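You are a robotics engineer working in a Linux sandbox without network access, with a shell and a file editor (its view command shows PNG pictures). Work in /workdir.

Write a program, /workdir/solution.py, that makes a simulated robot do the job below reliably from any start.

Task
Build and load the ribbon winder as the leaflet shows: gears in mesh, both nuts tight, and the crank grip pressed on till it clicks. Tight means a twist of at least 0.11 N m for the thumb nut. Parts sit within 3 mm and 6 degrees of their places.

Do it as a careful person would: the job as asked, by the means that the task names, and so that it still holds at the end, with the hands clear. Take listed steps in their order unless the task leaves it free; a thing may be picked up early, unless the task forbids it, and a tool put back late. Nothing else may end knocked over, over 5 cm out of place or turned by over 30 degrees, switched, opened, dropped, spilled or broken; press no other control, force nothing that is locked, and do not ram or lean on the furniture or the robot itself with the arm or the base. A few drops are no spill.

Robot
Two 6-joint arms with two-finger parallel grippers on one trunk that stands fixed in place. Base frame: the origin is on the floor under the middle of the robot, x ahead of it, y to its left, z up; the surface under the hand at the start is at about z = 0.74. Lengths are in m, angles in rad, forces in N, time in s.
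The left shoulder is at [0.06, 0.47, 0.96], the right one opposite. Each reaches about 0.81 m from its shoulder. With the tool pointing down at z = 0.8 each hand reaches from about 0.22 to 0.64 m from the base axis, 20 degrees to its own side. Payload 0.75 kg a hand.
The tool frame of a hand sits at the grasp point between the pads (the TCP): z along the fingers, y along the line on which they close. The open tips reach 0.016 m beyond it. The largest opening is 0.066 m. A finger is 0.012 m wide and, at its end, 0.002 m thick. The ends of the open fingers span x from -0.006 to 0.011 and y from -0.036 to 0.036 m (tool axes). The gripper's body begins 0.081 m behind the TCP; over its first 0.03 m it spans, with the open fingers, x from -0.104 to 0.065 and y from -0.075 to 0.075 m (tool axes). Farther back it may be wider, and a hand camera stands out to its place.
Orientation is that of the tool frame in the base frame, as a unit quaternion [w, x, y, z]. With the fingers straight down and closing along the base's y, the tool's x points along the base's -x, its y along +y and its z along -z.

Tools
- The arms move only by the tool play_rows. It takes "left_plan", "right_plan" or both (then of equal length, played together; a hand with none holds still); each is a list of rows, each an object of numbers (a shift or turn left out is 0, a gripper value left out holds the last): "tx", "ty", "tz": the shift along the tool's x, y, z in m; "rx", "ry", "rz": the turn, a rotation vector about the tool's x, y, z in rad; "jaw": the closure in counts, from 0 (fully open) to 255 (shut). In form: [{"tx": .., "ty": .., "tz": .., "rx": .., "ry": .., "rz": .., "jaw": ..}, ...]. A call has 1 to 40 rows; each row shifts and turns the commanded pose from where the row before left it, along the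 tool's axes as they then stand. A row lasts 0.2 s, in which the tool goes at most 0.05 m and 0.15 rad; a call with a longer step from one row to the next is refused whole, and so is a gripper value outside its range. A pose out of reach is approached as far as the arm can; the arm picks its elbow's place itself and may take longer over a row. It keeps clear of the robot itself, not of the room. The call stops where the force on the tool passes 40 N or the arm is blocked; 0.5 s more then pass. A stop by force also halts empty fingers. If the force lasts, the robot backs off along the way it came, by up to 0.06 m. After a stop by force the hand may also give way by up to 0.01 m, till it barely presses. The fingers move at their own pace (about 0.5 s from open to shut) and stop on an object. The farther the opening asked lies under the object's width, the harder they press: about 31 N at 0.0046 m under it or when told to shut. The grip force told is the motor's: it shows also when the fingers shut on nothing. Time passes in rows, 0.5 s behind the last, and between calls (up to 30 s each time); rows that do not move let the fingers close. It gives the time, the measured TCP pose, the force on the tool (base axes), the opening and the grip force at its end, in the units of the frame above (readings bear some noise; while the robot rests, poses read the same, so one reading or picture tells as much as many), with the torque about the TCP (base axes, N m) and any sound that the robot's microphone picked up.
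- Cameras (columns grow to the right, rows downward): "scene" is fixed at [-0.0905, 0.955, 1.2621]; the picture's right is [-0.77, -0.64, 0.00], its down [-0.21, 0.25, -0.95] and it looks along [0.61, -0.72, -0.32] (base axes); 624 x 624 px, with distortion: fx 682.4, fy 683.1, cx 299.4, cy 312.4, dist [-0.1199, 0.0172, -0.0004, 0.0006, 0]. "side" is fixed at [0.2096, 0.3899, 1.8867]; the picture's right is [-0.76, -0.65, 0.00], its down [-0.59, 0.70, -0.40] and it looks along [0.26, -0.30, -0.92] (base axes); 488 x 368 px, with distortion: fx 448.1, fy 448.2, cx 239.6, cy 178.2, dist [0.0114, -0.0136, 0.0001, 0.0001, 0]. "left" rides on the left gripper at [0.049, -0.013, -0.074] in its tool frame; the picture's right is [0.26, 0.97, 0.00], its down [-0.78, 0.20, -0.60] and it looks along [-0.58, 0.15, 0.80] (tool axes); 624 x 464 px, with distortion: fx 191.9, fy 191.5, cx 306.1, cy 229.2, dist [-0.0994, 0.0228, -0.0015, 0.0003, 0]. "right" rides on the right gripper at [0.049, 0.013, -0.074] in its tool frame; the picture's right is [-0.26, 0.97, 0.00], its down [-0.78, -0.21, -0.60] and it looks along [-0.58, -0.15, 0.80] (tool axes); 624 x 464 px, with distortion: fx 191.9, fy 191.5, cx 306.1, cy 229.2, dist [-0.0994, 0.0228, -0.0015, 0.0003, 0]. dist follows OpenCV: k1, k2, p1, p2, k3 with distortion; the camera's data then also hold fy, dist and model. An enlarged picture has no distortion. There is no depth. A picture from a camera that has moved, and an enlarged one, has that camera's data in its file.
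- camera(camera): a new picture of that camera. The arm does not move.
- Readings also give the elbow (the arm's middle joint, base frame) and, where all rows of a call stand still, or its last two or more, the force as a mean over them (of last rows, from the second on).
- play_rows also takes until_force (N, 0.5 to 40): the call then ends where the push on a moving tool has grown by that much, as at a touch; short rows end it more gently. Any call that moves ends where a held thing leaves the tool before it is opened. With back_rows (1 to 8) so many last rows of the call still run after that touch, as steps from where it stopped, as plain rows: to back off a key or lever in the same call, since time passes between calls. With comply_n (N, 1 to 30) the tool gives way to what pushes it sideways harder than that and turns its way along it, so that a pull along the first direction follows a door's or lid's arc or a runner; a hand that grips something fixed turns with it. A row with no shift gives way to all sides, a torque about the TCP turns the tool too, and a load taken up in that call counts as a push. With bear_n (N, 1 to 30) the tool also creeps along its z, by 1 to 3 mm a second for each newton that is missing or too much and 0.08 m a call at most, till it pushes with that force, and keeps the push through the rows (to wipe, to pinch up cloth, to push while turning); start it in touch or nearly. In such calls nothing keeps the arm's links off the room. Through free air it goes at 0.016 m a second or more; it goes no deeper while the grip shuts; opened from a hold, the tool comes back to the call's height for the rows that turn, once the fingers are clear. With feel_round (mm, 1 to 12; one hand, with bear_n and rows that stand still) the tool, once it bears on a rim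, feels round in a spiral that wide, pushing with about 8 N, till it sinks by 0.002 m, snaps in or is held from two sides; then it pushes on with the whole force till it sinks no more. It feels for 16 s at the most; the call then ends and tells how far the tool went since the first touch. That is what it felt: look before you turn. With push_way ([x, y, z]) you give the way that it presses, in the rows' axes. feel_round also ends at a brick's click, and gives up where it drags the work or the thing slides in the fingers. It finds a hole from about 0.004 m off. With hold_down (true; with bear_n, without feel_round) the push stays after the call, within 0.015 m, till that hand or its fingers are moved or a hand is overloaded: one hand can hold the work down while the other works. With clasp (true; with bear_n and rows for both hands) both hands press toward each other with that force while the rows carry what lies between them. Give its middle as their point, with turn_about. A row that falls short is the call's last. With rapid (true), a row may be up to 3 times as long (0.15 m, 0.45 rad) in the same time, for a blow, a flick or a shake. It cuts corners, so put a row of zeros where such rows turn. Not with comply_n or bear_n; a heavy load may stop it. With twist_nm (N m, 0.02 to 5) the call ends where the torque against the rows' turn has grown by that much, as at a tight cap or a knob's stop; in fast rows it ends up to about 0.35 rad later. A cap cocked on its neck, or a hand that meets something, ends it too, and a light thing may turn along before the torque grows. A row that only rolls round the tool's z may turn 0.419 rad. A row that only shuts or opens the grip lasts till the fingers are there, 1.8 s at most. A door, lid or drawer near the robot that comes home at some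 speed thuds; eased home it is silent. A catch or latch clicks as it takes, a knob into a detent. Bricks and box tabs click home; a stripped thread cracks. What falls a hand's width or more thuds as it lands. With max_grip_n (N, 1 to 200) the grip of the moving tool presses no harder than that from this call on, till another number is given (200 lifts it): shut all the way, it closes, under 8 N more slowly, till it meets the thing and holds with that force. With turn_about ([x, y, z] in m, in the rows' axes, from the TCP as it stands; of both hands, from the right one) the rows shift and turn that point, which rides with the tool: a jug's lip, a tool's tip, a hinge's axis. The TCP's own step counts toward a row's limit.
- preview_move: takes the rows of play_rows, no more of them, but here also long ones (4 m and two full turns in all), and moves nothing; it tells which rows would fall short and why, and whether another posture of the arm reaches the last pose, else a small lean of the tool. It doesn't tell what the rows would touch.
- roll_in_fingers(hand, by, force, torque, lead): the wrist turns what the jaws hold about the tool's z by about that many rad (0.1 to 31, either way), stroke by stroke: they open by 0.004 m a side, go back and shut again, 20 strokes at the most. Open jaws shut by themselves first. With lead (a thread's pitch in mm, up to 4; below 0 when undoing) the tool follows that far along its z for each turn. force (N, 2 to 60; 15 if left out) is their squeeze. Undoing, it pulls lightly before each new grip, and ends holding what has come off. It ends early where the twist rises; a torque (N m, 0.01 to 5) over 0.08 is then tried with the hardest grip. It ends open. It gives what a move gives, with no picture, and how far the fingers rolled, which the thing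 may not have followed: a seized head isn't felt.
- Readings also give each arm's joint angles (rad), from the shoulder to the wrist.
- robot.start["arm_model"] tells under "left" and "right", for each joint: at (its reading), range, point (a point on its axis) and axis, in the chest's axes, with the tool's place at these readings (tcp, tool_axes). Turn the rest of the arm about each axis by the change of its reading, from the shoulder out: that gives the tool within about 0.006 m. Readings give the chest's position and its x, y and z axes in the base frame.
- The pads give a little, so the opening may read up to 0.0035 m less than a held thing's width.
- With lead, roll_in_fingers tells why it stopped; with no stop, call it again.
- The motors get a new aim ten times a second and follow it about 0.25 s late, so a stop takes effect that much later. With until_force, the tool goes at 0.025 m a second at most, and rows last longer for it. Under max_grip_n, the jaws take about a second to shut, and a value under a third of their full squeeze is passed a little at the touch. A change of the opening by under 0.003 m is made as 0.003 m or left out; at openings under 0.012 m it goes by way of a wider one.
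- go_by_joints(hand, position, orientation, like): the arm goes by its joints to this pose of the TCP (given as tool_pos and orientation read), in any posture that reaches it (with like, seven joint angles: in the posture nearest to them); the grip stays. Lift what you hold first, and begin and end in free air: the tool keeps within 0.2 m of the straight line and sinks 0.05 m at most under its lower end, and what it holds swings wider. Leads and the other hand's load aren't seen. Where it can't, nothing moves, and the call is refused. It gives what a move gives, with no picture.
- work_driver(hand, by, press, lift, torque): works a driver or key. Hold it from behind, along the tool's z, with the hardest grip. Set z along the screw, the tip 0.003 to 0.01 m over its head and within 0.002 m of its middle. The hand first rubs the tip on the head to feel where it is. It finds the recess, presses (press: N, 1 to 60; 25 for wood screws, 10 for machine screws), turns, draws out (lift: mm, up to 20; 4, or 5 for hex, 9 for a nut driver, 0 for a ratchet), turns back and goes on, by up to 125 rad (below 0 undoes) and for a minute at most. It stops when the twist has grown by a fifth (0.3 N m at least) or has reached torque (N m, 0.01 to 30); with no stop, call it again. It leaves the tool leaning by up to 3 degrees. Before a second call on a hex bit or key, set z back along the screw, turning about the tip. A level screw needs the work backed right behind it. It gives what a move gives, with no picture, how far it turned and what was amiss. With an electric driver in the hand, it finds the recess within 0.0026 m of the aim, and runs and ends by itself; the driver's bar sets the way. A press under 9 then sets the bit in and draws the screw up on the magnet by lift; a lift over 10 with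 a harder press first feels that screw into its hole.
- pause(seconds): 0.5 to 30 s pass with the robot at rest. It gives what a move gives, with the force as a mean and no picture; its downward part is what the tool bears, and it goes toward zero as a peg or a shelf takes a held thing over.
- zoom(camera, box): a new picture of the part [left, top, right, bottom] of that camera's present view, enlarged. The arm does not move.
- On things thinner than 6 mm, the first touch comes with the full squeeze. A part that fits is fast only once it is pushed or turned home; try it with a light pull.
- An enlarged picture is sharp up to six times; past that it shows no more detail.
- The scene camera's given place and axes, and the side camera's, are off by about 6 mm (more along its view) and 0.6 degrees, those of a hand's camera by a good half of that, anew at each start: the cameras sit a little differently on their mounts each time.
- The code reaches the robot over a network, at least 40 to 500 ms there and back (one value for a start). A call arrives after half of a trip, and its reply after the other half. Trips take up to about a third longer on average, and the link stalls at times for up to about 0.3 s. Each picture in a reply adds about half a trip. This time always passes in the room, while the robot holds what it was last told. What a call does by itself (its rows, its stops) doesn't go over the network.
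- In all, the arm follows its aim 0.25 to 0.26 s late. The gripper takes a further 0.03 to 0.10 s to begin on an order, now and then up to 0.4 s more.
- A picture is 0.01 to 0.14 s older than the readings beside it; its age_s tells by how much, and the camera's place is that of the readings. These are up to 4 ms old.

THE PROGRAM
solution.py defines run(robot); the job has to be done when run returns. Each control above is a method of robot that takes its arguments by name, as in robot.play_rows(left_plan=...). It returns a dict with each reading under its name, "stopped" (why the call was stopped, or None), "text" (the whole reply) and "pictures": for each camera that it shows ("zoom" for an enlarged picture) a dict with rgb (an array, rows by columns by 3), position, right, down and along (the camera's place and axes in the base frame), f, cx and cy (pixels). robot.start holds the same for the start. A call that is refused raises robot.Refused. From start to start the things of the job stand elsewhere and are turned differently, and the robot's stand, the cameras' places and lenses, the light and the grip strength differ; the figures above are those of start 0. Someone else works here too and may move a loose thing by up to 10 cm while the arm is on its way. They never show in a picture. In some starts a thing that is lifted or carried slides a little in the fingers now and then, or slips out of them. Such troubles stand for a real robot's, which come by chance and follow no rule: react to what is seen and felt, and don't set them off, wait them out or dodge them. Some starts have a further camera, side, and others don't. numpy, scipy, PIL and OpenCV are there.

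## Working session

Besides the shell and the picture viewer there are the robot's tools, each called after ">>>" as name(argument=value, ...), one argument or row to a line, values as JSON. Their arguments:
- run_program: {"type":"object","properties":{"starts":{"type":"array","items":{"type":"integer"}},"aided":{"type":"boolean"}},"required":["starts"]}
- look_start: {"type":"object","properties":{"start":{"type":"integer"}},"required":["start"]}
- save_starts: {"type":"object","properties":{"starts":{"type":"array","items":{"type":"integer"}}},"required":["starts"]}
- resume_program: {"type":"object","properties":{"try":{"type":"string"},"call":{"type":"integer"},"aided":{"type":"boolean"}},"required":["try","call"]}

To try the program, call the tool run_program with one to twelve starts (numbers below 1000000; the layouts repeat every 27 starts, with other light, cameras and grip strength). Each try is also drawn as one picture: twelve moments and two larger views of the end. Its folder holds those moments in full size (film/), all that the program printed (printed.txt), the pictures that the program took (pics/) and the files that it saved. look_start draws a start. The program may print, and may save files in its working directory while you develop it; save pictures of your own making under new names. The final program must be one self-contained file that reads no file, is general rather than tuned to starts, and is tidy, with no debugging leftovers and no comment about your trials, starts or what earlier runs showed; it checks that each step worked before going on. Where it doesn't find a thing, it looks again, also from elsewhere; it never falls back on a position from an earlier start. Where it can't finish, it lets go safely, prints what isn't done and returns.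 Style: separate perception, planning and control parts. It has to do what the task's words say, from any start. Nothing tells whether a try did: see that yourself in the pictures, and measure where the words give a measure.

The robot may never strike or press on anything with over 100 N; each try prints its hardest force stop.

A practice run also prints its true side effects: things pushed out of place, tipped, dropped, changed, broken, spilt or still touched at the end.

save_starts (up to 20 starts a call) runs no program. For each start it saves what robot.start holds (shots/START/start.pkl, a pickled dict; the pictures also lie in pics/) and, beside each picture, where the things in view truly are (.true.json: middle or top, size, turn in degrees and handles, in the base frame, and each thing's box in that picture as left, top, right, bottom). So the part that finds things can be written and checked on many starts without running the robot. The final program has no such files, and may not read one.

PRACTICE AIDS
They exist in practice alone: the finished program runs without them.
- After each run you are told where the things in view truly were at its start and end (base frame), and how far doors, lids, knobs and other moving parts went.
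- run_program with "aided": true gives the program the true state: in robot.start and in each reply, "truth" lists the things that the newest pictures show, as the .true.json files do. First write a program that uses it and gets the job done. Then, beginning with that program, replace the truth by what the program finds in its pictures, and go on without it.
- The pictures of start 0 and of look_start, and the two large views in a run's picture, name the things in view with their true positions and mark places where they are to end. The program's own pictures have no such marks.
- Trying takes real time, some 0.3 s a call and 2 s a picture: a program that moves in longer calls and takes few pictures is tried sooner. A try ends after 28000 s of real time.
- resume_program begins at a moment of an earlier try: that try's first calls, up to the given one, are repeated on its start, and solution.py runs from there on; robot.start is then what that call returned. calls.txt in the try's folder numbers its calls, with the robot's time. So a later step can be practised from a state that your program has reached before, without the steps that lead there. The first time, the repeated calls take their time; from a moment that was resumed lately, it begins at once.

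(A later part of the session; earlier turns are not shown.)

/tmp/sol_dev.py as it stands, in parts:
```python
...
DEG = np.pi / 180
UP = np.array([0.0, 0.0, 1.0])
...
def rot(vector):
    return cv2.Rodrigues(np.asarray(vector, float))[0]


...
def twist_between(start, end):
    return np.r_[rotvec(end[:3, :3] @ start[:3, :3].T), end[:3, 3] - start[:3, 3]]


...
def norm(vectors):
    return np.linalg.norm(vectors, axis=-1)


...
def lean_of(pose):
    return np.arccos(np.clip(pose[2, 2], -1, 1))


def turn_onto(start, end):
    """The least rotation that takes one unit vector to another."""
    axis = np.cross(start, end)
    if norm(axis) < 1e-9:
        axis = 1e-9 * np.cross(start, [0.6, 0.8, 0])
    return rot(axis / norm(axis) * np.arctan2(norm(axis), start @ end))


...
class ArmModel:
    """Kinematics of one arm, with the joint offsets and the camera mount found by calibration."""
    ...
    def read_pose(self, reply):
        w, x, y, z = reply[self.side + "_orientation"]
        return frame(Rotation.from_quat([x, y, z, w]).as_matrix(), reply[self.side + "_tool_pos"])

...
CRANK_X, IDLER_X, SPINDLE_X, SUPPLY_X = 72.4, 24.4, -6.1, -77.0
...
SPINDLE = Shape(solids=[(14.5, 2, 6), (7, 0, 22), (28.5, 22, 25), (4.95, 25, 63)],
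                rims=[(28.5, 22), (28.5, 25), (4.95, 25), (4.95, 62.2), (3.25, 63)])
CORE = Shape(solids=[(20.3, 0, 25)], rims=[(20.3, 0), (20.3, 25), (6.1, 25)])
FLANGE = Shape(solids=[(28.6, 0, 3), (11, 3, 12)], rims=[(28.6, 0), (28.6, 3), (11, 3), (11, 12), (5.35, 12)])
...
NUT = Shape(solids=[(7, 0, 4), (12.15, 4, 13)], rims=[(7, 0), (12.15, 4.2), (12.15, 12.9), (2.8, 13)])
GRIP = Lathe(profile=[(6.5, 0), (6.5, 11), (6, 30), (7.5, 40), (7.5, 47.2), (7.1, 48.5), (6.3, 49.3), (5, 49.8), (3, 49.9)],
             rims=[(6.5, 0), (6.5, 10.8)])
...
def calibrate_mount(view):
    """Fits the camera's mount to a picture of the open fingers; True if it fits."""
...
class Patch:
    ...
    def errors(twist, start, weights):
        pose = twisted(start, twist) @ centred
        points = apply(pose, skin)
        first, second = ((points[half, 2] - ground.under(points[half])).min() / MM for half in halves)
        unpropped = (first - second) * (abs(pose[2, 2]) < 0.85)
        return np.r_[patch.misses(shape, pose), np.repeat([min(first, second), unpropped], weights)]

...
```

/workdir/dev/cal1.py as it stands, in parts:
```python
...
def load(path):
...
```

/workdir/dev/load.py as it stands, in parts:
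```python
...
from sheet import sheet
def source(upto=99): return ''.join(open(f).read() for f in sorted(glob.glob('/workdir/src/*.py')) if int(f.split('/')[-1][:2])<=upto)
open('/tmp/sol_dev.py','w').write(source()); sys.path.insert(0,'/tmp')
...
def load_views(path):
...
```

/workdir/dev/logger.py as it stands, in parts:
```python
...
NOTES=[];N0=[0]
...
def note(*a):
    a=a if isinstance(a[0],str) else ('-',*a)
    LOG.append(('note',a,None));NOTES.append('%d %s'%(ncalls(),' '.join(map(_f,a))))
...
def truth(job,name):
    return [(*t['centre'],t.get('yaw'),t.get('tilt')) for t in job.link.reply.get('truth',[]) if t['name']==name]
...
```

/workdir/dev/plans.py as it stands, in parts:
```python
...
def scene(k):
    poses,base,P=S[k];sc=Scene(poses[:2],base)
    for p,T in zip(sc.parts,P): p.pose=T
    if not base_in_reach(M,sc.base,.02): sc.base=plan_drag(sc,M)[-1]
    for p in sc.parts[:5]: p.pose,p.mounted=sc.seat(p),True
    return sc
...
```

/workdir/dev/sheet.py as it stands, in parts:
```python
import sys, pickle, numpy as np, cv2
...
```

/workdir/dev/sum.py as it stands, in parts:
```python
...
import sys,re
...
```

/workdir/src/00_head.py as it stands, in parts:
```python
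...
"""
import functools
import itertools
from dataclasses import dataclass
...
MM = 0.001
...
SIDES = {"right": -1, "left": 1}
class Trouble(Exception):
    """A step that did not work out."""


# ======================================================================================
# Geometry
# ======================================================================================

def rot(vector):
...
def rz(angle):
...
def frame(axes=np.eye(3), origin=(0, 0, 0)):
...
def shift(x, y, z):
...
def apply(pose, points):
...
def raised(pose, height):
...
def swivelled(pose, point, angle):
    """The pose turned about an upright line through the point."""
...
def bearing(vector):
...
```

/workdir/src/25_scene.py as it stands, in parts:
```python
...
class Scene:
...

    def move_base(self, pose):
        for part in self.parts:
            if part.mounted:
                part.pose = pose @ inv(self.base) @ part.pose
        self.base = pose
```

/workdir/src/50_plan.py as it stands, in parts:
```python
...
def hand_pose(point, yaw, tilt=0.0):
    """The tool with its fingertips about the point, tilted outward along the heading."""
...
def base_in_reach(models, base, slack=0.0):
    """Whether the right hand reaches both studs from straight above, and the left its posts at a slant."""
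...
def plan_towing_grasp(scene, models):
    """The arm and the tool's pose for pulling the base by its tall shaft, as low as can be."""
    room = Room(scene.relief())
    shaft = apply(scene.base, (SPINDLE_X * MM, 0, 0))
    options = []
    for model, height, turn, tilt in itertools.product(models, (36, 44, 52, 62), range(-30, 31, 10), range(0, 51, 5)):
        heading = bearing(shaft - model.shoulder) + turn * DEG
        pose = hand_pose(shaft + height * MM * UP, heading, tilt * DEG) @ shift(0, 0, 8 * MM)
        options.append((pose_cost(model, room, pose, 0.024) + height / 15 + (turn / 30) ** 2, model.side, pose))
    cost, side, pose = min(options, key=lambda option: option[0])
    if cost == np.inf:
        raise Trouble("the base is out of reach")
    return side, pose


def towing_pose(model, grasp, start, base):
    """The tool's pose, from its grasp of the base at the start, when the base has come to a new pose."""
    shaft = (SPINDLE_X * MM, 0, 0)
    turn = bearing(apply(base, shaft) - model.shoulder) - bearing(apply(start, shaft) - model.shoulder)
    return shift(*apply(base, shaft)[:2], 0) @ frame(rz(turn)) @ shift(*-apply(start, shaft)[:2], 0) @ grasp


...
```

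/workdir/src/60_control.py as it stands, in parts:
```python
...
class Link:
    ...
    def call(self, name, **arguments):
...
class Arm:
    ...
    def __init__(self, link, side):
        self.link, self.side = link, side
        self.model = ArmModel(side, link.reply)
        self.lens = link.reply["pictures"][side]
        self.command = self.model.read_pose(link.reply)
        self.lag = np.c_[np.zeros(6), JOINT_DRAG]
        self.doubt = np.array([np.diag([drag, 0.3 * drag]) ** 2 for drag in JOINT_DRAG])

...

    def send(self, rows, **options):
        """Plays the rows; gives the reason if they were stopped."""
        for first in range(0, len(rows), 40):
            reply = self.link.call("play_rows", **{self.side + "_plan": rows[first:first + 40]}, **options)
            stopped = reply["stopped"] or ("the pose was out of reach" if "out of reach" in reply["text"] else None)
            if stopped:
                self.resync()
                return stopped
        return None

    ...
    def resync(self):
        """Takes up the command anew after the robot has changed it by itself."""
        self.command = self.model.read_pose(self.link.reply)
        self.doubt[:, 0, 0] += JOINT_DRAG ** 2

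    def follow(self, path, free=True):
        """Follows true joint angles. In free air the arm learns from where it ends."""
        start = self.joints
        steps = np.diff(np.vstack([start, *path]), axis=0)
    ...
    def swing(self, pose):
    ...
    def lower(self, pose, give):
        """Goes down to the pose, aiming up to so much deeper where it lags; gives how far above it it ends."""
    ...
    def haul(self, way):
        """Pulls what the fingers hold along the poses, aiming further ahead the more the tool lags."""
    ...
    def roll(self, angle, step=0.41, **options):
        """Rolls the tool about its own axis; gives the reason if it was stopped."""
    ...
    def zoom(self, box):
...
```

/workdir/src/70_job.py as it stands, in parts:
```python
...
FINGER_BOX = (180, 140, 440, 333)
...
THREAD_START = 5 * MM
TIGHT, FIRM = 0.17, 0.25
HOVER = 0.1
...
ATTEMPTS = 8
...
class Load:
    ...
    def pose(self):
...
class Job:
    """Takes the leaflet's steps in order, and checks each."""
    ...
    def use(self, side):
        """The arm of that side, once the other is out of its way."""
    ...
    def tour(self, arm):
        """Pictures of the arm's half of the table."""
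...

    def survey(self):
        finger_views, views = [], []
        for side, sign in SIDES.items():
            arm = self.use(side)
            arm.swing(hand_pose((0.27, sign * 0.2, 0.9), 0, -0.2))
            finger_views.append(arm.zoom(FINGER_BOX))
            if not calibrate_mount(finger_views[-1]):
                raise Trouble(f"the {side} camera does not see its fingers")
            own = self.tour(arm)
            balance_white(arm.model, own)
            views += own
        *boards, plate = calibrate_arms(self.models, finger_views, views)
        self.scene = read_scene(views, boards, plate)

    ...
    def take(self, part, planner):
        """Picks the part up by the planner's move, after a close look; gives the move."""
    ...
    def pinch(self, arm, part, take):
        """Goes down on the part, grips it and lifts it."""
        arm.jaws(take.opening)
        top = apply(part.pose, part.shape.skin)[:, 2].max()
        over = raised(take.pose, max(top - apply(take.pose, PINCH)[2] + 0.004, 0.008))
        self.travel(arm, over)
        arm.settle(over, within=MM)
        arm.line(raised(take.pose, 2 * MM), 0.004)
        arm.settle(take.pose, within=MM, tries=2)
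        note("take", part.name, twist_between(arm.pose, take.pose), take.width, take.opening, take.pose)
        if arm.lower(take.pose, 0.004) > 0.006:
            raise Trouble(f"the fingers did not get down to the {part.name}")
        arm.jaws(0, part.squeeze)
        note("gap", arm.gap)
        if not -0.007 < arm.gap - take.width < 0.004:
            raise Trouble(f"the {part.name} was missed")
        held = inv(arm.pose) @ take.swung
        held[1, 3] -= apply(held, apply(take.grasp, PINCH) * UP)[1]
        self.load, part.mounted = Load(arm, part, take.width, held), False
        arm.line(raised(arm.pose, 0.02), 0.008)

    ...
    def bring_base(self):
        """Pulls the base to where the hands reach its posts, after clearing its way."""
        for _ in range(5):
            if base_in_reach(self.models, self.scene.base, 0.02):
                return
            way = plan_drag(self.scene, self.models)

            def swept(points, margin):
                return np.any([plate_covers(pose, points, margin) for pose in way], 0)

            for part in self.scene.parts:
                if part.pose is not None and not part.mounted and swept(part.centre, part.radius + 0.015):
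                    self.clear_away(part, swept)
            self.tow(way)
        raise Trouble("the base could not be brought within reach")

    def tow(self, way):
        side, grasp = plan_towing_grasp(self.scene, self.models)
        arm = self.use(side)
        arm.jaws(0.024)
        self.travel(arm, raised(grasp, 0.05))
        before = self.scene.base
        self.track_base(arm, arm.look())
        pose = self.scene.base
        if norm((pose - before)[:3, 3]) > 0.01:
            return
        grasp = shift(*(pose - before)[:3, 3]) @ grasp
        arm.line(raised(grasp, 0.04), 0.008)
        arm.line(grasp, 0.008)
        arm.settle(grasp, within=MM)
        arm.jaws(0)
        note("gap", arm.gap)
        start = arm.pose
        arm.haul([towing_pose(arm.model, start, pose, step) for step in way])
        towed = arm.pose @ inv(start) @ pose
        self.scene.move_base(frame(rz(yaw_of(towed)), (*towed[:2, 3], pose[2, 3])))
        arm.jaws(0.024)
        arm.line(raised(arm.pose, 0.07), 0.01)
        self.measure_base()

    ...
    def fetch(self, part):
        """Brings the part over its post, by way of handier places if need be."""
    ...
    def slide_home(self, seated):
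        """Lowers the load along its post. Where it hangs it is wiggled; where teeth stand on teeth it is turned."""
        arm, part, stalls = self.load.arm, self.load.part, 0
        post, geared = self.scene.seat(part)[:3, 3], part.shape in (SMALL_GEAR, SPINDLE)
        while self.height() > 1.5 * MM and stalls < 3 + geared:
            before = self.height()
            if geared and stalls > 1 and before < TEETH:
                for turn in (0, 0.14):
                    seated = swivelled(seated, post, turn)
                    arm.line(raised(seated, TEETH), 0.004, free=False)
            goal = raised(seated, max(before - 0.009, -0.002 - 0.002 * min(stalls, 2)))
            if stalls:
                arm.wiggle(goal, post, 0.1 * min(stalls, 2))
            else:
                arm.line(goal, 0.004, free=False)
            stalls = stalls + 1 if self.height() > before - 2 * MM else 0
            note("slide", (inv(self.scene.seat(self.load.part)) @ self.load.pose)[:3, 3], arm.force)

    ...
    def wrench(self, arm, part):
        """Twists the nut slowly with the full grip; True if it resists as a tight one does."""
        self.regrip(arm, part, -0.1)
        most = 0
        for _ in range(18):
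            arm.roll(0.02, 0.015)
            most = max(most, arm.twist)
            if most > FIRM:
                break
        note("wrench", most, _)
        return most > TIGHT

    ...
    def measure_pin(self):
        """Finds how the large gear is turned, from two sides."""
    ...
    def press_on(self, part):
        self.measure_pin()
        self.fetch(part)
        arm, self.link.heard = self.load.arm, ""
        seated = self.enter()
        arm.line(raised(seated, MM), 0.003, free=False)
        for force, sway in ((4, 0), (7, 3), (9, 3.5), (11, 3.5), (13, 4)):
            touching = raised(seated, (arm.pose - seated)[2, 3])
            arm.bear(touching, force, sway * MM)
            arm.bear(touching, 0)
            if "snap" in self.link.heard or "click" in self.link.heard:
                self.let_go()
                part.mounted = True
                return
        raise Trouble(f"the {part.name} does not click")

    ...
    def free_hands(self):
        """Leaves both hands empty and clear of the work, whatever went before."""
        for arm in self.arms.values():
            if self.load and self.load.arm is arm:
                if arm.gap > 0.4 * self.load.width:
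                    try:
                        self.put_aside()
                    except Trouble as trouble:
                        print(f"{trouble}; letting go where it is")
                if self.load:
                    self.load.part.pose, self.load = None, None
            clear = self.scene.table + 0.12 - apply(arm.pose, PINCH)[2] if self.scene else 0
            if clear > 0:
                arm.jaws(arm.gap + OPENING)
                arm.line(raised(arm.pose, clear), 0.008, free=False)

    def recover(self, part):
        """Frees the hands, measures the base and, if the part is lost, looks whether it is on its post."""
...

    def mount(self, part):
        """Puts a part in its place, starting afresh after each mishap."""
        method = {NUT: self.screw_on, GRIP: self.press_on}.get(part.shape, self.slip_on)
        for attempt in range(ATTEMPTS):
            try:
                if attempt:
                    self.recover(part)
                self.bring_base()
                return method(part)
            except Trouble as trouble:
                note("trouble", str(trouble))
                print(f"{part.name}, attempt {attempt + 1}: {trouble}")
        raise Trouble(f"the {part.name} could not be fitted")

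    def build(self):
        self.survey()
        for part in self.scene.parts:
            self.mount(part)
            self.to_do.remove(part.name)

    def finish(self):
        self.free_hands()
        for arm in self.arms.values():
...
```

```bash
cd /workdir && cp -r src /tmp/src_042 && python - <<'E'
def sub(f,a,b):
    s=open(f).read();assert s.count(a)==1,(f,a,s.count(a));open(f,'w').write(s.replace(a,b))
sub('src/00_head.py','import functools\n','import contextlib\nimport functools\n')
sub('src/00_head.py','''    """A step that did not work out."""

''','''    """A step that did not work out."""


# A picture with nothing usable in it may also end a fit with one of the numeric errors.
MISHAPS = (Trouble, ValueError, IndexError, cv2.error)

''')
sub('src/60_control.py','''    def send(self, rows, **options):''','''    def anchor(self):
        """Makes the pose that is read the commanded one, which the robot does not tell."""
        position, orientation, joints = (list(self.link.reply[f"{self.side}_{name}"])
                                         for name in ("tool_pos", "orientation", "joint angles"))
        self.resync()
        with contextlib.suppress(Trouble):
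            self.link.call("go_by_joints", hand=self.side, position=position, orientation=orientation, like=joints)

    def send(self, rows, **options):''')
sub('src/70_job.py','''    def survey(self):
        finger_views, views = [], []
        for side, sign in SIDES.items():
            arm = self.use(side)
            arm.swing(hand_pose((0.27, sign * 0.2, 0.9), 0, -0.2))
            finger_views.append(arm.zoom(FINGER_BOX))
            if not calibrate_mount(finger_views[-1]):
                raise Trouble(f"the {side} camera does not see its fingers")
            own = self.tour(arm)
''','''    def look_at_fingers(self, arm):
        """Finds the camera's mount from the open fingers against the bare table; gives the picture."""
        for y in (0.2, 0.32, 0.1):
            arm.model.errors[:] = 0
            arm.swing(hand_pose((0.27, SIDES[arm.side] * y, 0.9), 0, -0.2))
            view = arm.zoom(FINGER_BOX)
            if calibrate_mount(view):
                return view
        raise Trouble(f"the {arm.side} camera does not see its fingers")

    def survey(self):
        """Calibrates the arms and finds the things on the table."""
        finger_views, views = [], []
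        for arm in self.arms.values():
            arm.anchor()
        for side in SIDES:
            arm = self.use(side)
            finger_views.append(self.look_at_fingers(arm))
            own = self.tour(arm)
''')
sub('src/70_job.py','if arm.lower(take.pose, 0.004) > 0.006:','if arm.lower(take.pose, 0.004) > 0.009:')
sub('src/70_job.py','goal = raised(seated, max(before - 0.009, -0.002 - 0.002 * min(stalls, 2)))','goal = raised(seated, max(before - 0.009, -0.002) - 0.002 * min(stalls, 2))')
sub('src/70_job.py','TIGHT, FIRM = 0.17, 0.25','TIGHT, FIRM = 0.17, 0.22')
sub('src/70_job.py','''        most = 0
        for _ in range(18):
            arm.roll(0.02, 0.015)
            most = max(most, arm.twist)
''','''        twists, most = [], 0
        for _ in range(22):
            arm.roll(0.02, 0.015)
            twists.append(arm.twist)
            most = max(most, sum(twists[-3:]) / 3)
''')
sub('src/70_job.py','''        self.measure_pin()
        self.fetch(part)
''','''        if not part.mounted:
            self.measure_pin()
        self.fetch(part)
''')
# towing by whichever tall post is bare
sub('src/25_scene.py','''    def move_base(self, pose):''','''    def tow_post(self):
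        """The foot, in the base's frame, of a tall post that is still bare."""
        taken = any(part.mounted and part.shape is SPINDLE for part in self.parts)
        return np.array([SUPPLY_X if taken else SPINDLE_X, 0, 0]) * MM

    def move_base(self, pose):''')
sub('src/50_plan.py','for pulling the base by its tall shaft, as low as can be','for pulling the base by a bare post, as low as can be')
sub('src/50_plan.py','shaft = apply(scene.base, (SPINDLE_X * MM, 0, 0))','shaft = apply(scene.base, scene.tow_post())')
sub('src/50_plan.py','''def towing_pose(model, grasp, start, base):
    """The tool's pose, from its grasp of the base at the start, when the base has come to a new pose."""
    shaft = (SPINDLE_X * MM, 0, 0)
    turn = bearing(apply(base, shaft) - model.shoulder) - bearing(apply(start, shaft) - model.shoulder)
    return shift(*apply(base, shaft)[:2], 0) @ frame(rz(turn)) @ shift(*-apply(start, shaft)[:2], 0) @ grasp
''','''def towing_pose(model, grasp, start, place):
    """The tool's pose, from its grasp of a post at the start, when the post has come to a new place."""
    turn = bearing(place - model.shoulder) - bearing(start - model.shoulder)
    return shift(*(place - start)[:2], 0) @ swivelled(grasp, start, turn)
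''')
sub('src/70_job.py','''        start = arm.pose
        arm.haul([towing_pose(arm.model, start, pose, step) for step in way])
''','''        start, post = arm.pose, self.scene.tow_post()
        arm.haul([towing_pose(arm.model, start, apply(pose, post), apply(step, post)) for step in way])
''')
sub('src/70_job.py','''        for _ in range(5):
            if base_in_reach(self.models, self.scene.base, 0.02):
''','''        begun = any(part.mounted for part in self.scene.parts)
        for tows in range(5):
            if base_in_reach(self.models, self.scene.base, 0.028 if begun or tows > 2 else 0.012):
''')
sub('src/70_job.py','''    def mount(self, part):
        """Puts a part in its place, starting afresh after each mishap."""
        method = {NUT: self.screw_on, GRIP: self.press_on}.get(part.shape, self.slip_on)
        for attempt in range(ATTEMPTS):
            try:
                if attempt:
                    self.recover(part)
                self.bring_base()
                return method(part)
            except Trouble as trouble:
''','''    def mount(self, part):
        """Puts a part in its place, starting afresh after each mishap."""
        method = {NUT: self.screw_on, GRIP: self.press_on}.get(part.shape, self.slip_on)
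        for attempt in range(ATTEMPTS):
            try:
                if attempt:
                    self.recover(part)
                self.bring_base()
                return method(part)
            except MISHAPS as trouble:
''')
sub('src/70_job.py','''        self.survey()
        for part in self.scene.parts:
''','''        try:
            self.survey()
        except MISHAPS as trouble:
            print(f"{trouble}; looking again")
            self.survey()
        for part in self.scene.parts:
''')
sub('src/70_job.py','''            step()
        except Trouble as trouble:''','''            step()
        except MISHAPS as trouble:''')
sub('src/70_job.py','''                    except Trouble as trouble:
                        print(f"{trouble}; letting go''','''                    except MISHAPS as trouble:
                        print(f"{trouble}; letting go''')
E
cat > dev/towtest.py <<'E'
# whole job, but after the core the base is towed 7 cm away, so that it must be fetched by the supply post
_run,_mount=run,Job.mount
def _m(job,part):
    _mount(job,part);note('done',part.name,job.link.reply['time_s'],*truth(job,part.name if part.shape is not NUT else 'thumb nut'))
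    if part.shape is CORE:
        b=job.scene.base;job.tow([shift(.06*s,0,0)@b for s in (.25,.5,.75,1)]);note('towed',b,job.scene.base)
    if part.shape is FLANGE: raise Trouble('enough')
Job.mount=_m
_sv=Job.survey
def _s(job):
    _sv(job);note('cal',{h:(a.model.errors,a.model.tint) for h,a in job.arms.items()},job.scene.boards+[job.scene.base]);NOTES.pop()
Job.survey=_s
@guarded
def run(robot):
    Job.start0=robot.start;_run(robot)
E
sh dev/build.sh towtest
```

```text
(no output)
```

>>> run_program(
  starts=[12,19],
  aided=true,
)

```text
start 12: the program ran to its end; ended at 609 s after 269 calls; force stops 0; side effects: none; picture: runs/044_start12/film.png
truly, at the start (base frame, m): winder base middle [0.591, -0.077, 0.783], turned 41.0 degrees; large gear middle [0.662, -0.319, 0.766], turned -2.0 degrees; small gear middle [0.554, -0.39, 0.763], turned 103.0 degrees; geared spindle middle [0.633, 0.126, 0.785], turned 134.0 degrees; empty core middle [0.545, 0.14, 0.766], turned -90.0 degrees; top flange middle [0.656, 0.223, 0.76], turned 16.0 degrees; supply roll middle [0.57, 0.238, 0.766], turned 163.0 degrees; thumb nut middle [0.531, -0.246, 0.76], turned 74.0 degrees; thumb nut middle [0.623, -0.399, 0.76], turned -33.0 degrees; crank grip middle [0.501, -0.316, 0.761], turned -126.0 degrees; gear board middle [0.614, -0.346, 0.747], turned -97.0 degrees
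truly, at the end (base frame, m): winder base middle [0.363, -0.111, 0.783], turned 37.0 degrees; large gear middle [0.421, -0.068, 0.765], turned 53.0 degrees; small gear middle [0.383, -0.097, 0.762], turned 134.0 degrees; geared spindle middle [0.358, -0.115, 0.784], turned 120.0 degrees; empty core middle [0.358, -0.115, 0.79], turned -150.0 degrees; top flange middle [0.358, -0.115, 0.809], turned -18.0 degrees; supply roll middle [0.57, 0.238, 0.766], turned 163.0 degrees; thumb nut middle [0.531, -0.246, 0.76], turned 74.0 degrees; thumb nut middle [0.623, -0.399, 0.76], turned -33.0 degrees; crank grip middle [0.501, -0.316, 0.761], turned -126.0 degrees; satin petal box middle [0.26, -0.755, 0.755], turned -91.0 degrees; hair clip box middle [0.36, -0.755, 0.756], turned -90.0 degrees; gear board middle [0.614, -0.346, 0.747], turned -97.0 degrees; shipping label middle [0.465, -0.8, 0.815], turned -90.0 degrees
Stopped: enough.
Not done: top flange, spindle nut, crank nut, crank grip, supply roll.

start 19: the program ran to its end; ended at 479 s after 236 calls; force stops 0; side effects: none; picture: runs/044_start19/film.png
truly, at the start (base frame, m): winder base middle [0.537, -0.032, 0.783], turned -67.0 degrees; large gear middle [0.493, -0.31, 0.766], turned 102.0 degrees; small gear middle [0.619, -0.326, 0.763], turned 172.0 degrees; geared spindle middle [0.588, 0.183, 0.785], turned -93.0 degrees; empty core middle [0.507, 0.203, 0.766], turned 46.0 degrees; top flange middle [0.594, 0.288, 0.76], turned -93.0 degrees; supply roll middle [0.495, 0.298, 0.766], turned -37.0 degrees; thumb nut middle [0.408, -0.341, 0.747], turned 132.0 degrees; thumb nut middle [0.566, -0.352, 0.76], turned -17.0 degrees; crank grip middle [0.719, -0.366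, 0.747], turned 130.0 degrees; spool board middle [0.526, 0.237, 0.747], turned -93.0 degrees; gear board middle [0.555, -0.3, 0.747], turned -90.0 degrees
truly, at the end (base frame, m): winder base middle [0.435, -0.034, 0.783], turned -73.0 degrees; large gear middle [0.456, -0.103, 0.765], turned 61.0 degrees; small gear middle [0.443, -0.057, 0.762], turned -149.0 degrees; geared spindle middle [0.433, -0.028, 0.784], turned -141.0 degrees; empty core middle [0.433, -0.029, 0.79], turned 16.0 degrees; top flange middle [0.434, -0.028, 0.809], turned -118.0 degrees; supply roll middle [0.495, 0.298, 0.766], turned -37.0 degrees; thumb nut middle [0.408, -0.341, 0.747], turned 132.0 degrees; thumb nut middle [0.566, -0.352, 0.76], turned -17.0 degrees; crank grip middle [0.719, -0.366, 0.747], turned 130.0 degrees; hair clip box middle [0.31, -0.705, 0.756], turned -90.0 degrees; satin petal box middle [0.21, -0.705, 0.755], turned -91.0 degrees; shipping label middle [0.415, -0.75, 0.815], turned -90.0 degrees; gear board middle [0.555, -0.3, 0.747], turned -90.0 degrees; label feeder middle [0.441, -0.75, 0.777], turned -90.0 degrees; spool board middle [0.526, 0.237, 0.747], turned -93.0 degrees
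large gear, attempt 1: the right arm stopped: stopped in row 5 (right hand): the held thing left the tool; the commanded pose is now the measured one
Stopped: enough.
Not done: top flange, spindle nut, crank nut, crank grip, supply roll.
```

```bash
cd /workdir; python dev/sum.py runs/044_* | sed 's/\( e\)\+/ e/g'; for k in 12 19; do grep -A14 'done empty core' runs/044_start$k/notes.txt | cut -c1-120; done; grep -B4 -A12 trouble runs/044_start19/notes.txt | cut -c1-130; cat > dev/t.py <<'E'
from load import *
def go(path,h):
    M,V,poses,L=load_views(path);n=0;C=M[h].read_pose(L[0][2]);k=0
    for nm,a,r in L:
        if nm in('note','start'): continue
        n+=1
        if nm=='play_rows' and h+'_plan' in a:
            for row in a[h+'_plan']: C=C@frame(rot([row.get(k,0) for k in('rx','ry','rz')]),[row.get(k,0) for k in('tx','ty','tz')])
            P=M[h].read_pose(r);d=twist_between(P,C);k+=1
            if r['stopped']: C=P;print(n,'STOP')
            elif len(a[h+'_plan'])>12 and n>100: print(n,(P[:3,3]/MM).round(),d[:3]/DEG,(d[3:]/MM).round(1))
go('runs/044_start12','left')
E
python dev/t.py
```

```text
044_start12 | gear@100 e E-1 F-10 z-0.3 | gear@129 e E-2 F-14 z-1.2 | spindle@165 e E-8 z-0.0 | core@195 e E-7 z-0.8 | flange@266 e E-9 z-0.7 
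044_start19 | gear@76 e [69 right arm stop row 5 (right hand): held thing l] z-0.4 | gear@106 e E-5 z-0.6 | spindle@156 110:e0.31 e E-7 z0.4 | core@189 e E-7 z-0.1 | flange@233 e E-9 z-0.1 
195 done empty core 437.2 (0.368, -0.098, 0.79, -150.0, 0)
198 base 0.54 <376.6 -96.0 738.8 y36 l0.3> (0.1 -0.5 0.0|0.8 -0.6 -0.6)
201 gap 0.0086
212 base 0.67 <421.9 -83.4 740.2 y49 l0.1>
212 towed <375.8 -95.4 739.4 y36 l0.5> <421.9 -83.4 740.2 y49 l0.1>
217 base 0.5 <421.9 -84.7 738.7 y49 l0.0> (-0.0 -0.1 0.4|0.0 -1.4 -1.5)
220 gap 0.0086
234 base 0.67 <367.0 -110.8 739.4 y37 l0.4>
238 examine top flange 0.59 <657.6 224.3 753.8 y0 l0.1>
245 take top flange (0.0 -0.1 -0.2|0.0 0.6 -1.9) 0.022 0.038 <653.8 225.9 777.1 y156 l150.1>
247 gap 0.0205
250 held top flange 0.56 <359.7 -110.2 832.9 y-35 l0.6>
251 base 0.59 <366.7 -112.6 738.9 y37 l0.1> (-0.1 0.2 0.1|-0.3 -1.8 -0.4)
253 held top flange 0.53 <362.8 -117.0 835.5 y-35 l0.7>
254 base 0.56 <366.0 -112.3 740.0 y37 l0.4> (0.2 0.3 0.2|-0.7 0.3 1.1)
189 done empty core 379.9 (0.394, -0.023, 0.79, 34.0, 0)
193 base 0.57 <395.8 -31.8 741.4 y-56 l0.5> (-0.2 0.1 0.2|0.2 -0.3 -1.1)
196 gap 0.0085
205 base 0.67 <433.1 -37.8 741.3 y-73 l0.4>
205 towed <395.7 -31.6 742.5 y-57 l0.3> <433.1 -37.8 741.3 y-73 l0.4>
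209 examine top flange 0.64 <594.5 282.5 755.0 y-0 l0.1>
214 take top flange (0.0 0.1 -0.1|-0.1 -0.3 0.1) 0.022 0.038 <593.1 283.1 778.8 y156 l160.0>
216 gap 0.0207
219 held top flange 0.58 <430.9 -30.8 839.9 y-25 l0.1>
220 base 0.66 <432.2 -36.9 741.7 y-74 l0.4> (-0.0 0.1 -0.5|-0.9 0.9 0.4)
222 held top flange 0.58 <431.3 -30.4 835.8 y-25 l0.5>
222 base 0.67 <432.1 -37.0 742.5 y-73 l0.4> (-0.0 -0.0 0.4|-0.1 -0.1 0.8)
224 offer [0.3 -0.4 3.5]
226 entry -9.436 [5.7 -7.6 -0.1]
227 slide [2.4 0.9 9.1] [-0.3 0.4 4.1]
62 take large gear (-0.2 0.1 0.1|-0.0 -0.3 -2.5) 0.022 0.038 <491.3 -311.5 788.1 y-128 l179.9>
64 gap 0.0204
67 held large gear 0.53 <433.2 -94.5 841.6 y88 l0.5>
68 base 0.79 <396.2 -32.7 741.7 y-57 l0.4> (-0.4 0.2 -0.1|0.3 -0.3 0.5)
69 trouble the right arm stopped: stopped in row 5 (right hand): the held thing left the tool; the commanded pose is now the measu
73 base 0.69 <396.2 -32.3 741.5 y-57 l0.3>
76 base 0.68 <396.4 -32.2 741.1 y-57 l0.4> (-0.3 0.5 -0.1|0.3 0.0 -0.4)
76 check large gear 0.56 <436.3 -92.5 753.9 y79 l0.7> <-0.1 0.1 -0.4 y136 l0.8>
76 done large gear 159.7 (0.438, -0.089, 0.765, 80.0, 0)
79 examine small gear 0.75 <614.9 -330.9 756.0 y-0 l0.1>
83 take small gear (-0.2 -0.2 -0.0|0.6 -0.6 -0.8) 0.016 0.032 <616.0 -330.7 784.9 y-168 l170.1>
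85 gap 0.0148
88 held small gear 0.72 <413.0 -50.0 842.3 y76 l2.2>
89 base 0.75 <396.4 -32.2 741.4 y-56 l0.6> (-0.2 -0.2 0.2|-0.0 0.0 0.3)
91 held small gear 0.72 <411.9 -52.2 782.1 y64 l0.8>
91 base 0.65 <396.4 -32.4 741.4 y-57 l0.6> (0.0 0.2 -0.3|-0.0 -0.2 -0.0)
96 offer [1.6 0.4 2.7]
132 [623. 120. 822.] [-1.04 -1.31  0.55] [ 5.8 -0.5 17.8]
135 [626. 122. 834.] [-0.8  -1.07  0.17] [ 4.6 -1.  18. ]
136 [626. 122. 801.] [-1.12 -1.05  0.35] [ 5.4 -1.6 17.9]
140 [363. -98. 886.] [-1.92 -0.69  0.18] [ 3.9 -3.8 23.2]
157 [ 362. -101.  830.] [-0.92 -0.25  0.03] [ 1.4 -3.3  6.2]
167 [541. 129. 818.] [-1.16 -1.34  0.08] [ 5.2 -1.9 19.1]
176 [361. -99. 866.] [-2.31 -0.81  0.26] [ 5.  -4.7 25.5]
187 [360. -99. 828.] [-0.69 -0.27  0.64] [ 4.  -1.1 10.5]
197 [ 305. -144.  850.] [-2.28 -0.5   0.6 ] [ 4.8 -5.1 25.2]
210 [ 308.  457. 1025.] [-0.46 -0.19  0.61] [-1.1  0.1  3. ]
215 [ 360. -140.  832.] [-2.21 -0.8   0.48] [ 5.4 -4.7 25.3]
232 [ 306.  459. 1023.] [-0.21 -0.06  0.43] [ 0.3 -1.1  2.9]
237 [644. 215. 791.] [-0.88 -1.81  0.32] [ 6.6 -0.7 21.3]
249 [ 351. -114.  855.] [-2.73 -0.89  0.48] [ 5.7 -5.4 31.1]
269 [ 307.  456. 1025.] [-0.1   0.16  0.68] [0.2 0.7 2. ]
```

```bash
cd /workdir && cat > dev/t.py <<'E'
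from load import *
def go(path,h):
    L=pickle.load(open(path+'/log.pkl','rb'));m=ArmModel(h,L[0][2]);n=0;C=m.read_pose(L[0][2]);R=[]
    for nm,a,r in L:
        if nm in('note','start'): continue
        n+=1
        if nm=='play_rows' and h+'_plan' in a:
            rows=a[h+'_plan']
            for row in rows: C=C@frame(rot([row.get(k,0) for k in('rx','ry','rz')]),[row.get(k,0) for k in('tx','ty','tz')])
            P=m.read_pose(r);st=r['stopped'] or ('reach' if 'out of reach' in r['text'] else None) or ('feel' if 'feel_round' in a else None)
            if st: C=P
            if st or 'tx' in rows[0]: R.append((n,P[:3,3],(C-P)[2,3]/MM,st,r[h+'_wrist_force'][2]))
    for i,(n,p,d,st,f) in enumerate(R):
        if st:
            near=lambda S:[d for _,q,d,s,f in S if norm(q-p)<.12 and not s and abs(f)<3]
            j=next((k for k in range(i+1,len(R)) if R[k][3]),len(R));k=next((k for k in range(i-1,-1,-1) if R[k][3]),-1)
            b,a=near(R[k+1:i])[-12:],near(R[i+1:j])[:12]
            if len(a)>2 and len(b)>2: print(path[5:],h[0],n,st.split('):')[-1][:22],'before %.0f after %.0f'%(np.mean(b),np.mean(a)))
for p in sorted(glob.glob('runs/04[124]_*')+glob.glob('runs/039_*')):
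    for h in SIDES: go(p,h)
E
python dev/t.py
```

```text
039_start11 r 82  it sank and bears aga before 2 after 4
039_start11 r 304  the torque grew by th before 5 after 3
039_start11 r 415  the torque grew by th before 2 after 3
039_start11 r 454  the torque grew by th before 3 after 2
039_start12 r 45  the held thing left t before 5 after 6
039_start8 r 104  it sank and bears aga before 5 after 4
039_start8 r 290  the torque grew by th before 6 after 1
039_start8 r 375  the torque grew by th before 1 after 3
039_start9 r 310  the torque grew by th before 7 after 2
039_start9 r 400  the torque grew by th before 2 after 3
039_start9 r 499  it sank and bears aga before 3 after 2
039_start9 l 157  it sank and bears aga before 7 after 2
041_start12 r 53  the held thing left t before 4 after 5
041_start12 r 80  it sank and bears aga before 6 after 3
041_start12 r 114  it sank and bears aga before 3 after 1
041_start12 r 348  the torque grew by th before 1 after 4
041_start12 r 444  the torque grew by th before 5 after 3
041_start12 l 146  it sank and bears aga before 21 after 5
041_start13 r 103  it sank and bears aga before 6 after 2
041_start13 r 296  the torque grew by th before 3 after 3
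041_start13 r 395  the torque grew by th before 1 after 3
041_start13 l 136  it sank and bears aga before 7 after 3
041_start14 r 306  the torque grew by th before 3 after 6
041_start14 r 396  the torque grew by th before 5 after 3
041_start15 r 108  it sank and bears aga before 5 after 1
041_start15 r 326  the torque grew by th before 2 after 5
041_start15 r 415  the torque grew by th before 5 after 3
042_start1 r 52  the held thing left t before 5 after 3
042_start1 r 122  it sank and bears aga before 3 after 3
042_start1 r 321  the torque grew by th before 4 after 2
042_start1 r 409  the torque grew by th before 1 after 2
042_start1 l 162  it sank and bears aga before 4 after 0
042_start17 r 290  the torque grew by th before 9 after 4
042_start17 r 390  the torque grew by th before 3 after 3
042_start18 r 279  the torque grew by th before 4 after 2
042_start18 r 371  the torque grew by th before 2 after 3
042_start18 r 484  it sank and bears aga before 2 after 3
042_start19 r 294  the torque grew by th before 9 after 3
042_start19 r 382  the torque grew by th before 3 after 3
044_start12 r 48  the held thing left t before 18 after 4
044_start12 r 92  it sank and bears aga before 3 after 3
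044_start12 r 125  it sank and bears aga before 3 after 2
044_start19 r 69  the held thing left t before 17 after 4
```

```bash
cd /workdir && cat > dev/t.py <<'E'
from load import *
def go(path,h,snap):
    L=LL;m=ArmModel(h,L[0][2]);n=0;C=m.read_pose(L[0][2]);R=[];P0=C
    if snap: C=frame(turn_onto(C[:3,2],-UP)@C[:3,:3],C[:3,3])
    for nm,a,r in L:
        if nm in('note','start'): continue
        n+=1
        if nm=='play_rows' and h+'_plan' in a:
            rows=a[h+'_plan']
            for row in rows: C=C@frame(rot([row.get(k,0) for k in('rx','ry','rz')]),[row.get(k,0) for k in('tx','ty','tz')])
            P=m.read_pose(r)
            if r['stopped'] or 'feel_round' in a: break
            if 'tx' in rows[0] and abs(P[1,3])<.15 and P[2,3]<.9 and abs(r[h+'_wrist_force'][2])<3: R.append(twist_between(P,C))
    return (np.mean(R,0)/np.r_[[DEG]*3,[MM]*3]).round(1) if R else None,180-lean_of(P0)/DEG
for p in sorted(glob.glob('runs/04[12]_*')+glob.glob('runs/039_*')):
    LL=pickle.load(open(p+'/log.pkl','rb'))
    for h in SIDES: print(p[5:],h[0],'%.1f'%go(p,h,0)[1],go(p,h,0)[0],go(p,h,1)[0])
E
python dev/t.py
```

```text
039_start11 r 0.6 [ 0.2  0.2  0.3 -5.4  2.7  2. ] [ 0.6 -0.3  0.3 -3.5  4.6  3. ]
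039_start11 l 2.2 [-2.2 -0.2 -0.1 -2.3 -6.6 18.6] [-0.7 -1.8 -0.2  3.5 -1.2  1.6]
039_start12 r 0.6 [ 0.3 -0.1  0.7 -7.3  6.4  5.3] [ 0.8 -0.6  0.7 -5.5  8.2  7.7]
039_start12 l 2.2 None None
039_start8 r 0.6 [ 0.5 -0.1  0.2 -1.9  3.1  4.6] [ 0.8 -0.6  0.2  0.2  4.7  6.3]
039_start8 l 0.6 [-0.8 -0.7  0.1  2.1 -0.7  7.8] [-1.2 -1.   0.1  2.8 -1.7  9.8]
039_start9 r 0.6 [ 0.6 -0.3 -0.1  0.9  1.   5.6] [ 1.1 -0.8 -0.1  2.5  2.6  7. ]
039_start9 l 0.6 [-0.7  0.1 -0.6 -6.7 -5.7  5.9] [-1.1 -0.4 -0.6 -5.1 -7.3  7.9]
041_start12 r 0.6 [ 0.4 -0.   0.9 -8.6  6.9  5.5] [ 0.9 -0.5  0.9 -6.7  8.7  7.5]
041_start12 l 2.2 [-1.9 -0.4 -0.2 -2.  -4.6 15.8] [-0.7 -2.3 -0.2  4.2 -0.8  9. ]
041_start13 r 0.5 [ 0.5 -0.4  0.3 -2.5  2.2  5.3] [ 0.8 -0.7  0.3 -1.1  3.6  7.1]
041_start13 l 0.6 [-0.3 -0.5 -0.1 -0.   0.2  6.8] [-0.7 -0.9 -0.1  1.1 -1.4  8.5]
041_start14 r 0.7 [ 0.5 -0.3 -0.   1.   0.1  4.4] [ 1.1 -0.6 -0.   2.6  2.7  5.6]
041_start14 l 0.7 [-0.7 -0.1 -0.4 -3.6 -4.2  6.8] [-1.2 -0.6 -0.4 -2.  -6.2  8.7]
041_start15 r 0.6 [ 0.5 -0.3  0.2 -1.5  2.2  6.5] [ 0.8 -0.8  0.2  0.4  3.5  8.3]
041_start15 l 0.8 [-0.5 -0.3 -0.2 -1.  -0.2  3.9] [-1.2 -0.7 -0.2  0.4 -2.3  6.7]
042_start1 r 0.6 [  0.3   0.3   0.9 -11.6   6.7   4.8] [  0.8  -0.    0.9 -10.2   8.5   6.4]
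042_start1 l 0.7 [-0.4 -0.2 -0.1 -1.4  0.7  3.7] [-0.9 -0.7 -0.1 -0.4 -0.5  5.3]
042_start17 r 0.6 [ 0.7 -0.4  0.3 -2.7  3.1  7. ] [ 1.1 -0.8  0.3 -1.4  4.8  8.4]
042_start17 l 0.8 [-0.7 -0.5 -0.1  0.1 -1.6  7.1] [-1.4 -0.8 -0.1  1.  -3.4  9.7]
042_start18 r 0.7 [ 0.5 -0.  -0.1 -0.7  0.6  2.8] [ 1.1 -0.5 -0.1  0.6  2.1  3.2]
042_start18 l 0.6 [-0.8 -0.1 -0.3 -2.3 -4.1  6. ] [-1.2 -0.4 -0.3 -1.5 -5.2  7. ]
042_start19 r 0.6 [ 0.8 -0.1  0.1 -1.9  3.4  5.9] [ 1.1 -0.5  0.1 -0.1  4.7  7.4]
042_start19 l 0.8 [-0.5 -0.4  0.   2.9 -0.6  5.4] [-1.2 -0.8  0.   3.8 -2.1  6.9]
```

```bash
cd /workdir && python - <<'E'
import re
def sub(f,a,b):
    s=open(f).read();assert s.count(a)==1,(f,a,s.count(a));open(f,'w').write(s.replace(a,b))
s=open('src/60_control.py').read()
s=re.sub(r'    def anchor\(self\):.*?(?=    def send\()','',s,flags=re.S);open('src/60_control.py','w').write(s)
sub('src/00_head.py','import contextlib\n','')
sub('src/70_job.py','''        for arm in self.arms.values():
            arm.anchor()
''','')
sub('src/60_control.py','''        """Takes up the command anew after the robot has changed it by itself."""
        self.command = self.model.read_pose(self.link.reply)
''','''        """Takes up the command anew after the robot has changed it by itself.

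        Till the first time, the sag also stands for the unknown command that the arm began with.
        """
        self.lag[:, 0] *= self.synced
        self.command, self.synced = self.model.read_pose(self.link.reply), True
''')
sub('src/60_control.py','''        self.command = self.model.read_pose(link.reply)
''','''        self.command, self.synced = self.model.read_pose(link.reply), False
''')
E
cat > dev/final.py <<'E'
# src/*.py without the note() lines -> solution.py
import glob,re,ast
s=''.join(open(f).read() for f in sorted(glob.glob('/workdir/src/*.py')))
s=re.sub(r'(?m)^ *note\(.*\n','',s)
s=re.sub(r'\n+\n(# =+\n# [A-Z])',r'\n\n\n\1',s)
ast.parse(s);assert 'note(' not in s
open('/workdir/solution.py','w').write(s)
names=set(re.findall(r'(?m)^(?:def|class) (\w+)',s))|set(re.findall(r'(?m)^    def (\w+)',s))|{n for l in re.findall(r'(?m)^([A-Z_, ]+) = ',s) for n in l.split(', ')}
print('unused:',[n for n in sorted(names) if len(re.findall(r'\b%s\b'%n,s))<2 and not n.startswith('__')])
print('long:',[(i+1,len(l)) for i,l in enumerate(s.split('\n')) if len(l)>120]);print(s.count('\n'),'lines')
E
python dev/final.py; python -m pyflakes solution.py 2>&1 | head; python -m pycodestyle --max-line-length=120 solution.py 2>&1 | head -5; awk 'length>120{print NR": "$0}' solution.py
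```

```text
unused: ['run', 'wrap']
long: [(415, 124), (423, 124), (945, 121), (1076, 121), (1383, 126), (1421, 122), (1722, 123), (1730, 125), (2067, 126)]
2322 lines
python3.13: No module named pyflakes
python3.13: No module named pycodestyle
415: GRIP = Lathe(profile=[(6.5, 0), (6.5, 11), (6, 30), (7.5, 40), (7.5, 47.2), (7.1, 48.5), (6.3, 49.3), (5, 49.8), (3, 49.9)],
423:     return Shape([(20.2 * narrow, 0, 25)], paths=[ring * r + z * UP for r, z in ((20.3, 0), (20.3, 25), (6.1, 25))], step=3)
945:     strength = (cv2.filter2D(mean, -1, inner) - level * cover) / inner.sum() * (level > -9) * (cover > 0.5 * inner.sum())
1076:     """The part's pose near the centre and how well it fits; leaning poses are tried if flat ones are not good enough."""
1383:                for model in models for height in (0.03, 0.06) for tilt in (0, 15, 30, 45) for back in (0.01, 0.05, 0.12, 0.2)]
1421:         tools = [goal @ hand_pose(part.pinch[1] * MM * UP, spin, tilt * DEG) for spin in (0, np.pi) for tilt in (-40, 50)]
1722:         poses = [between(a, b, share) for a, b in itertools.pairwise([self.pose, *way]) for share in np.linspace(0, 1, 20)]
1730:             command = twisted(self.model.forward(joints_toward(self.model, aim) - self.model.offsets + self.lag[:, 0]), lead)
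2067:         """Measures load and post in one picture and brings the load just over the post; gives the tool's pose at the seat."""
```

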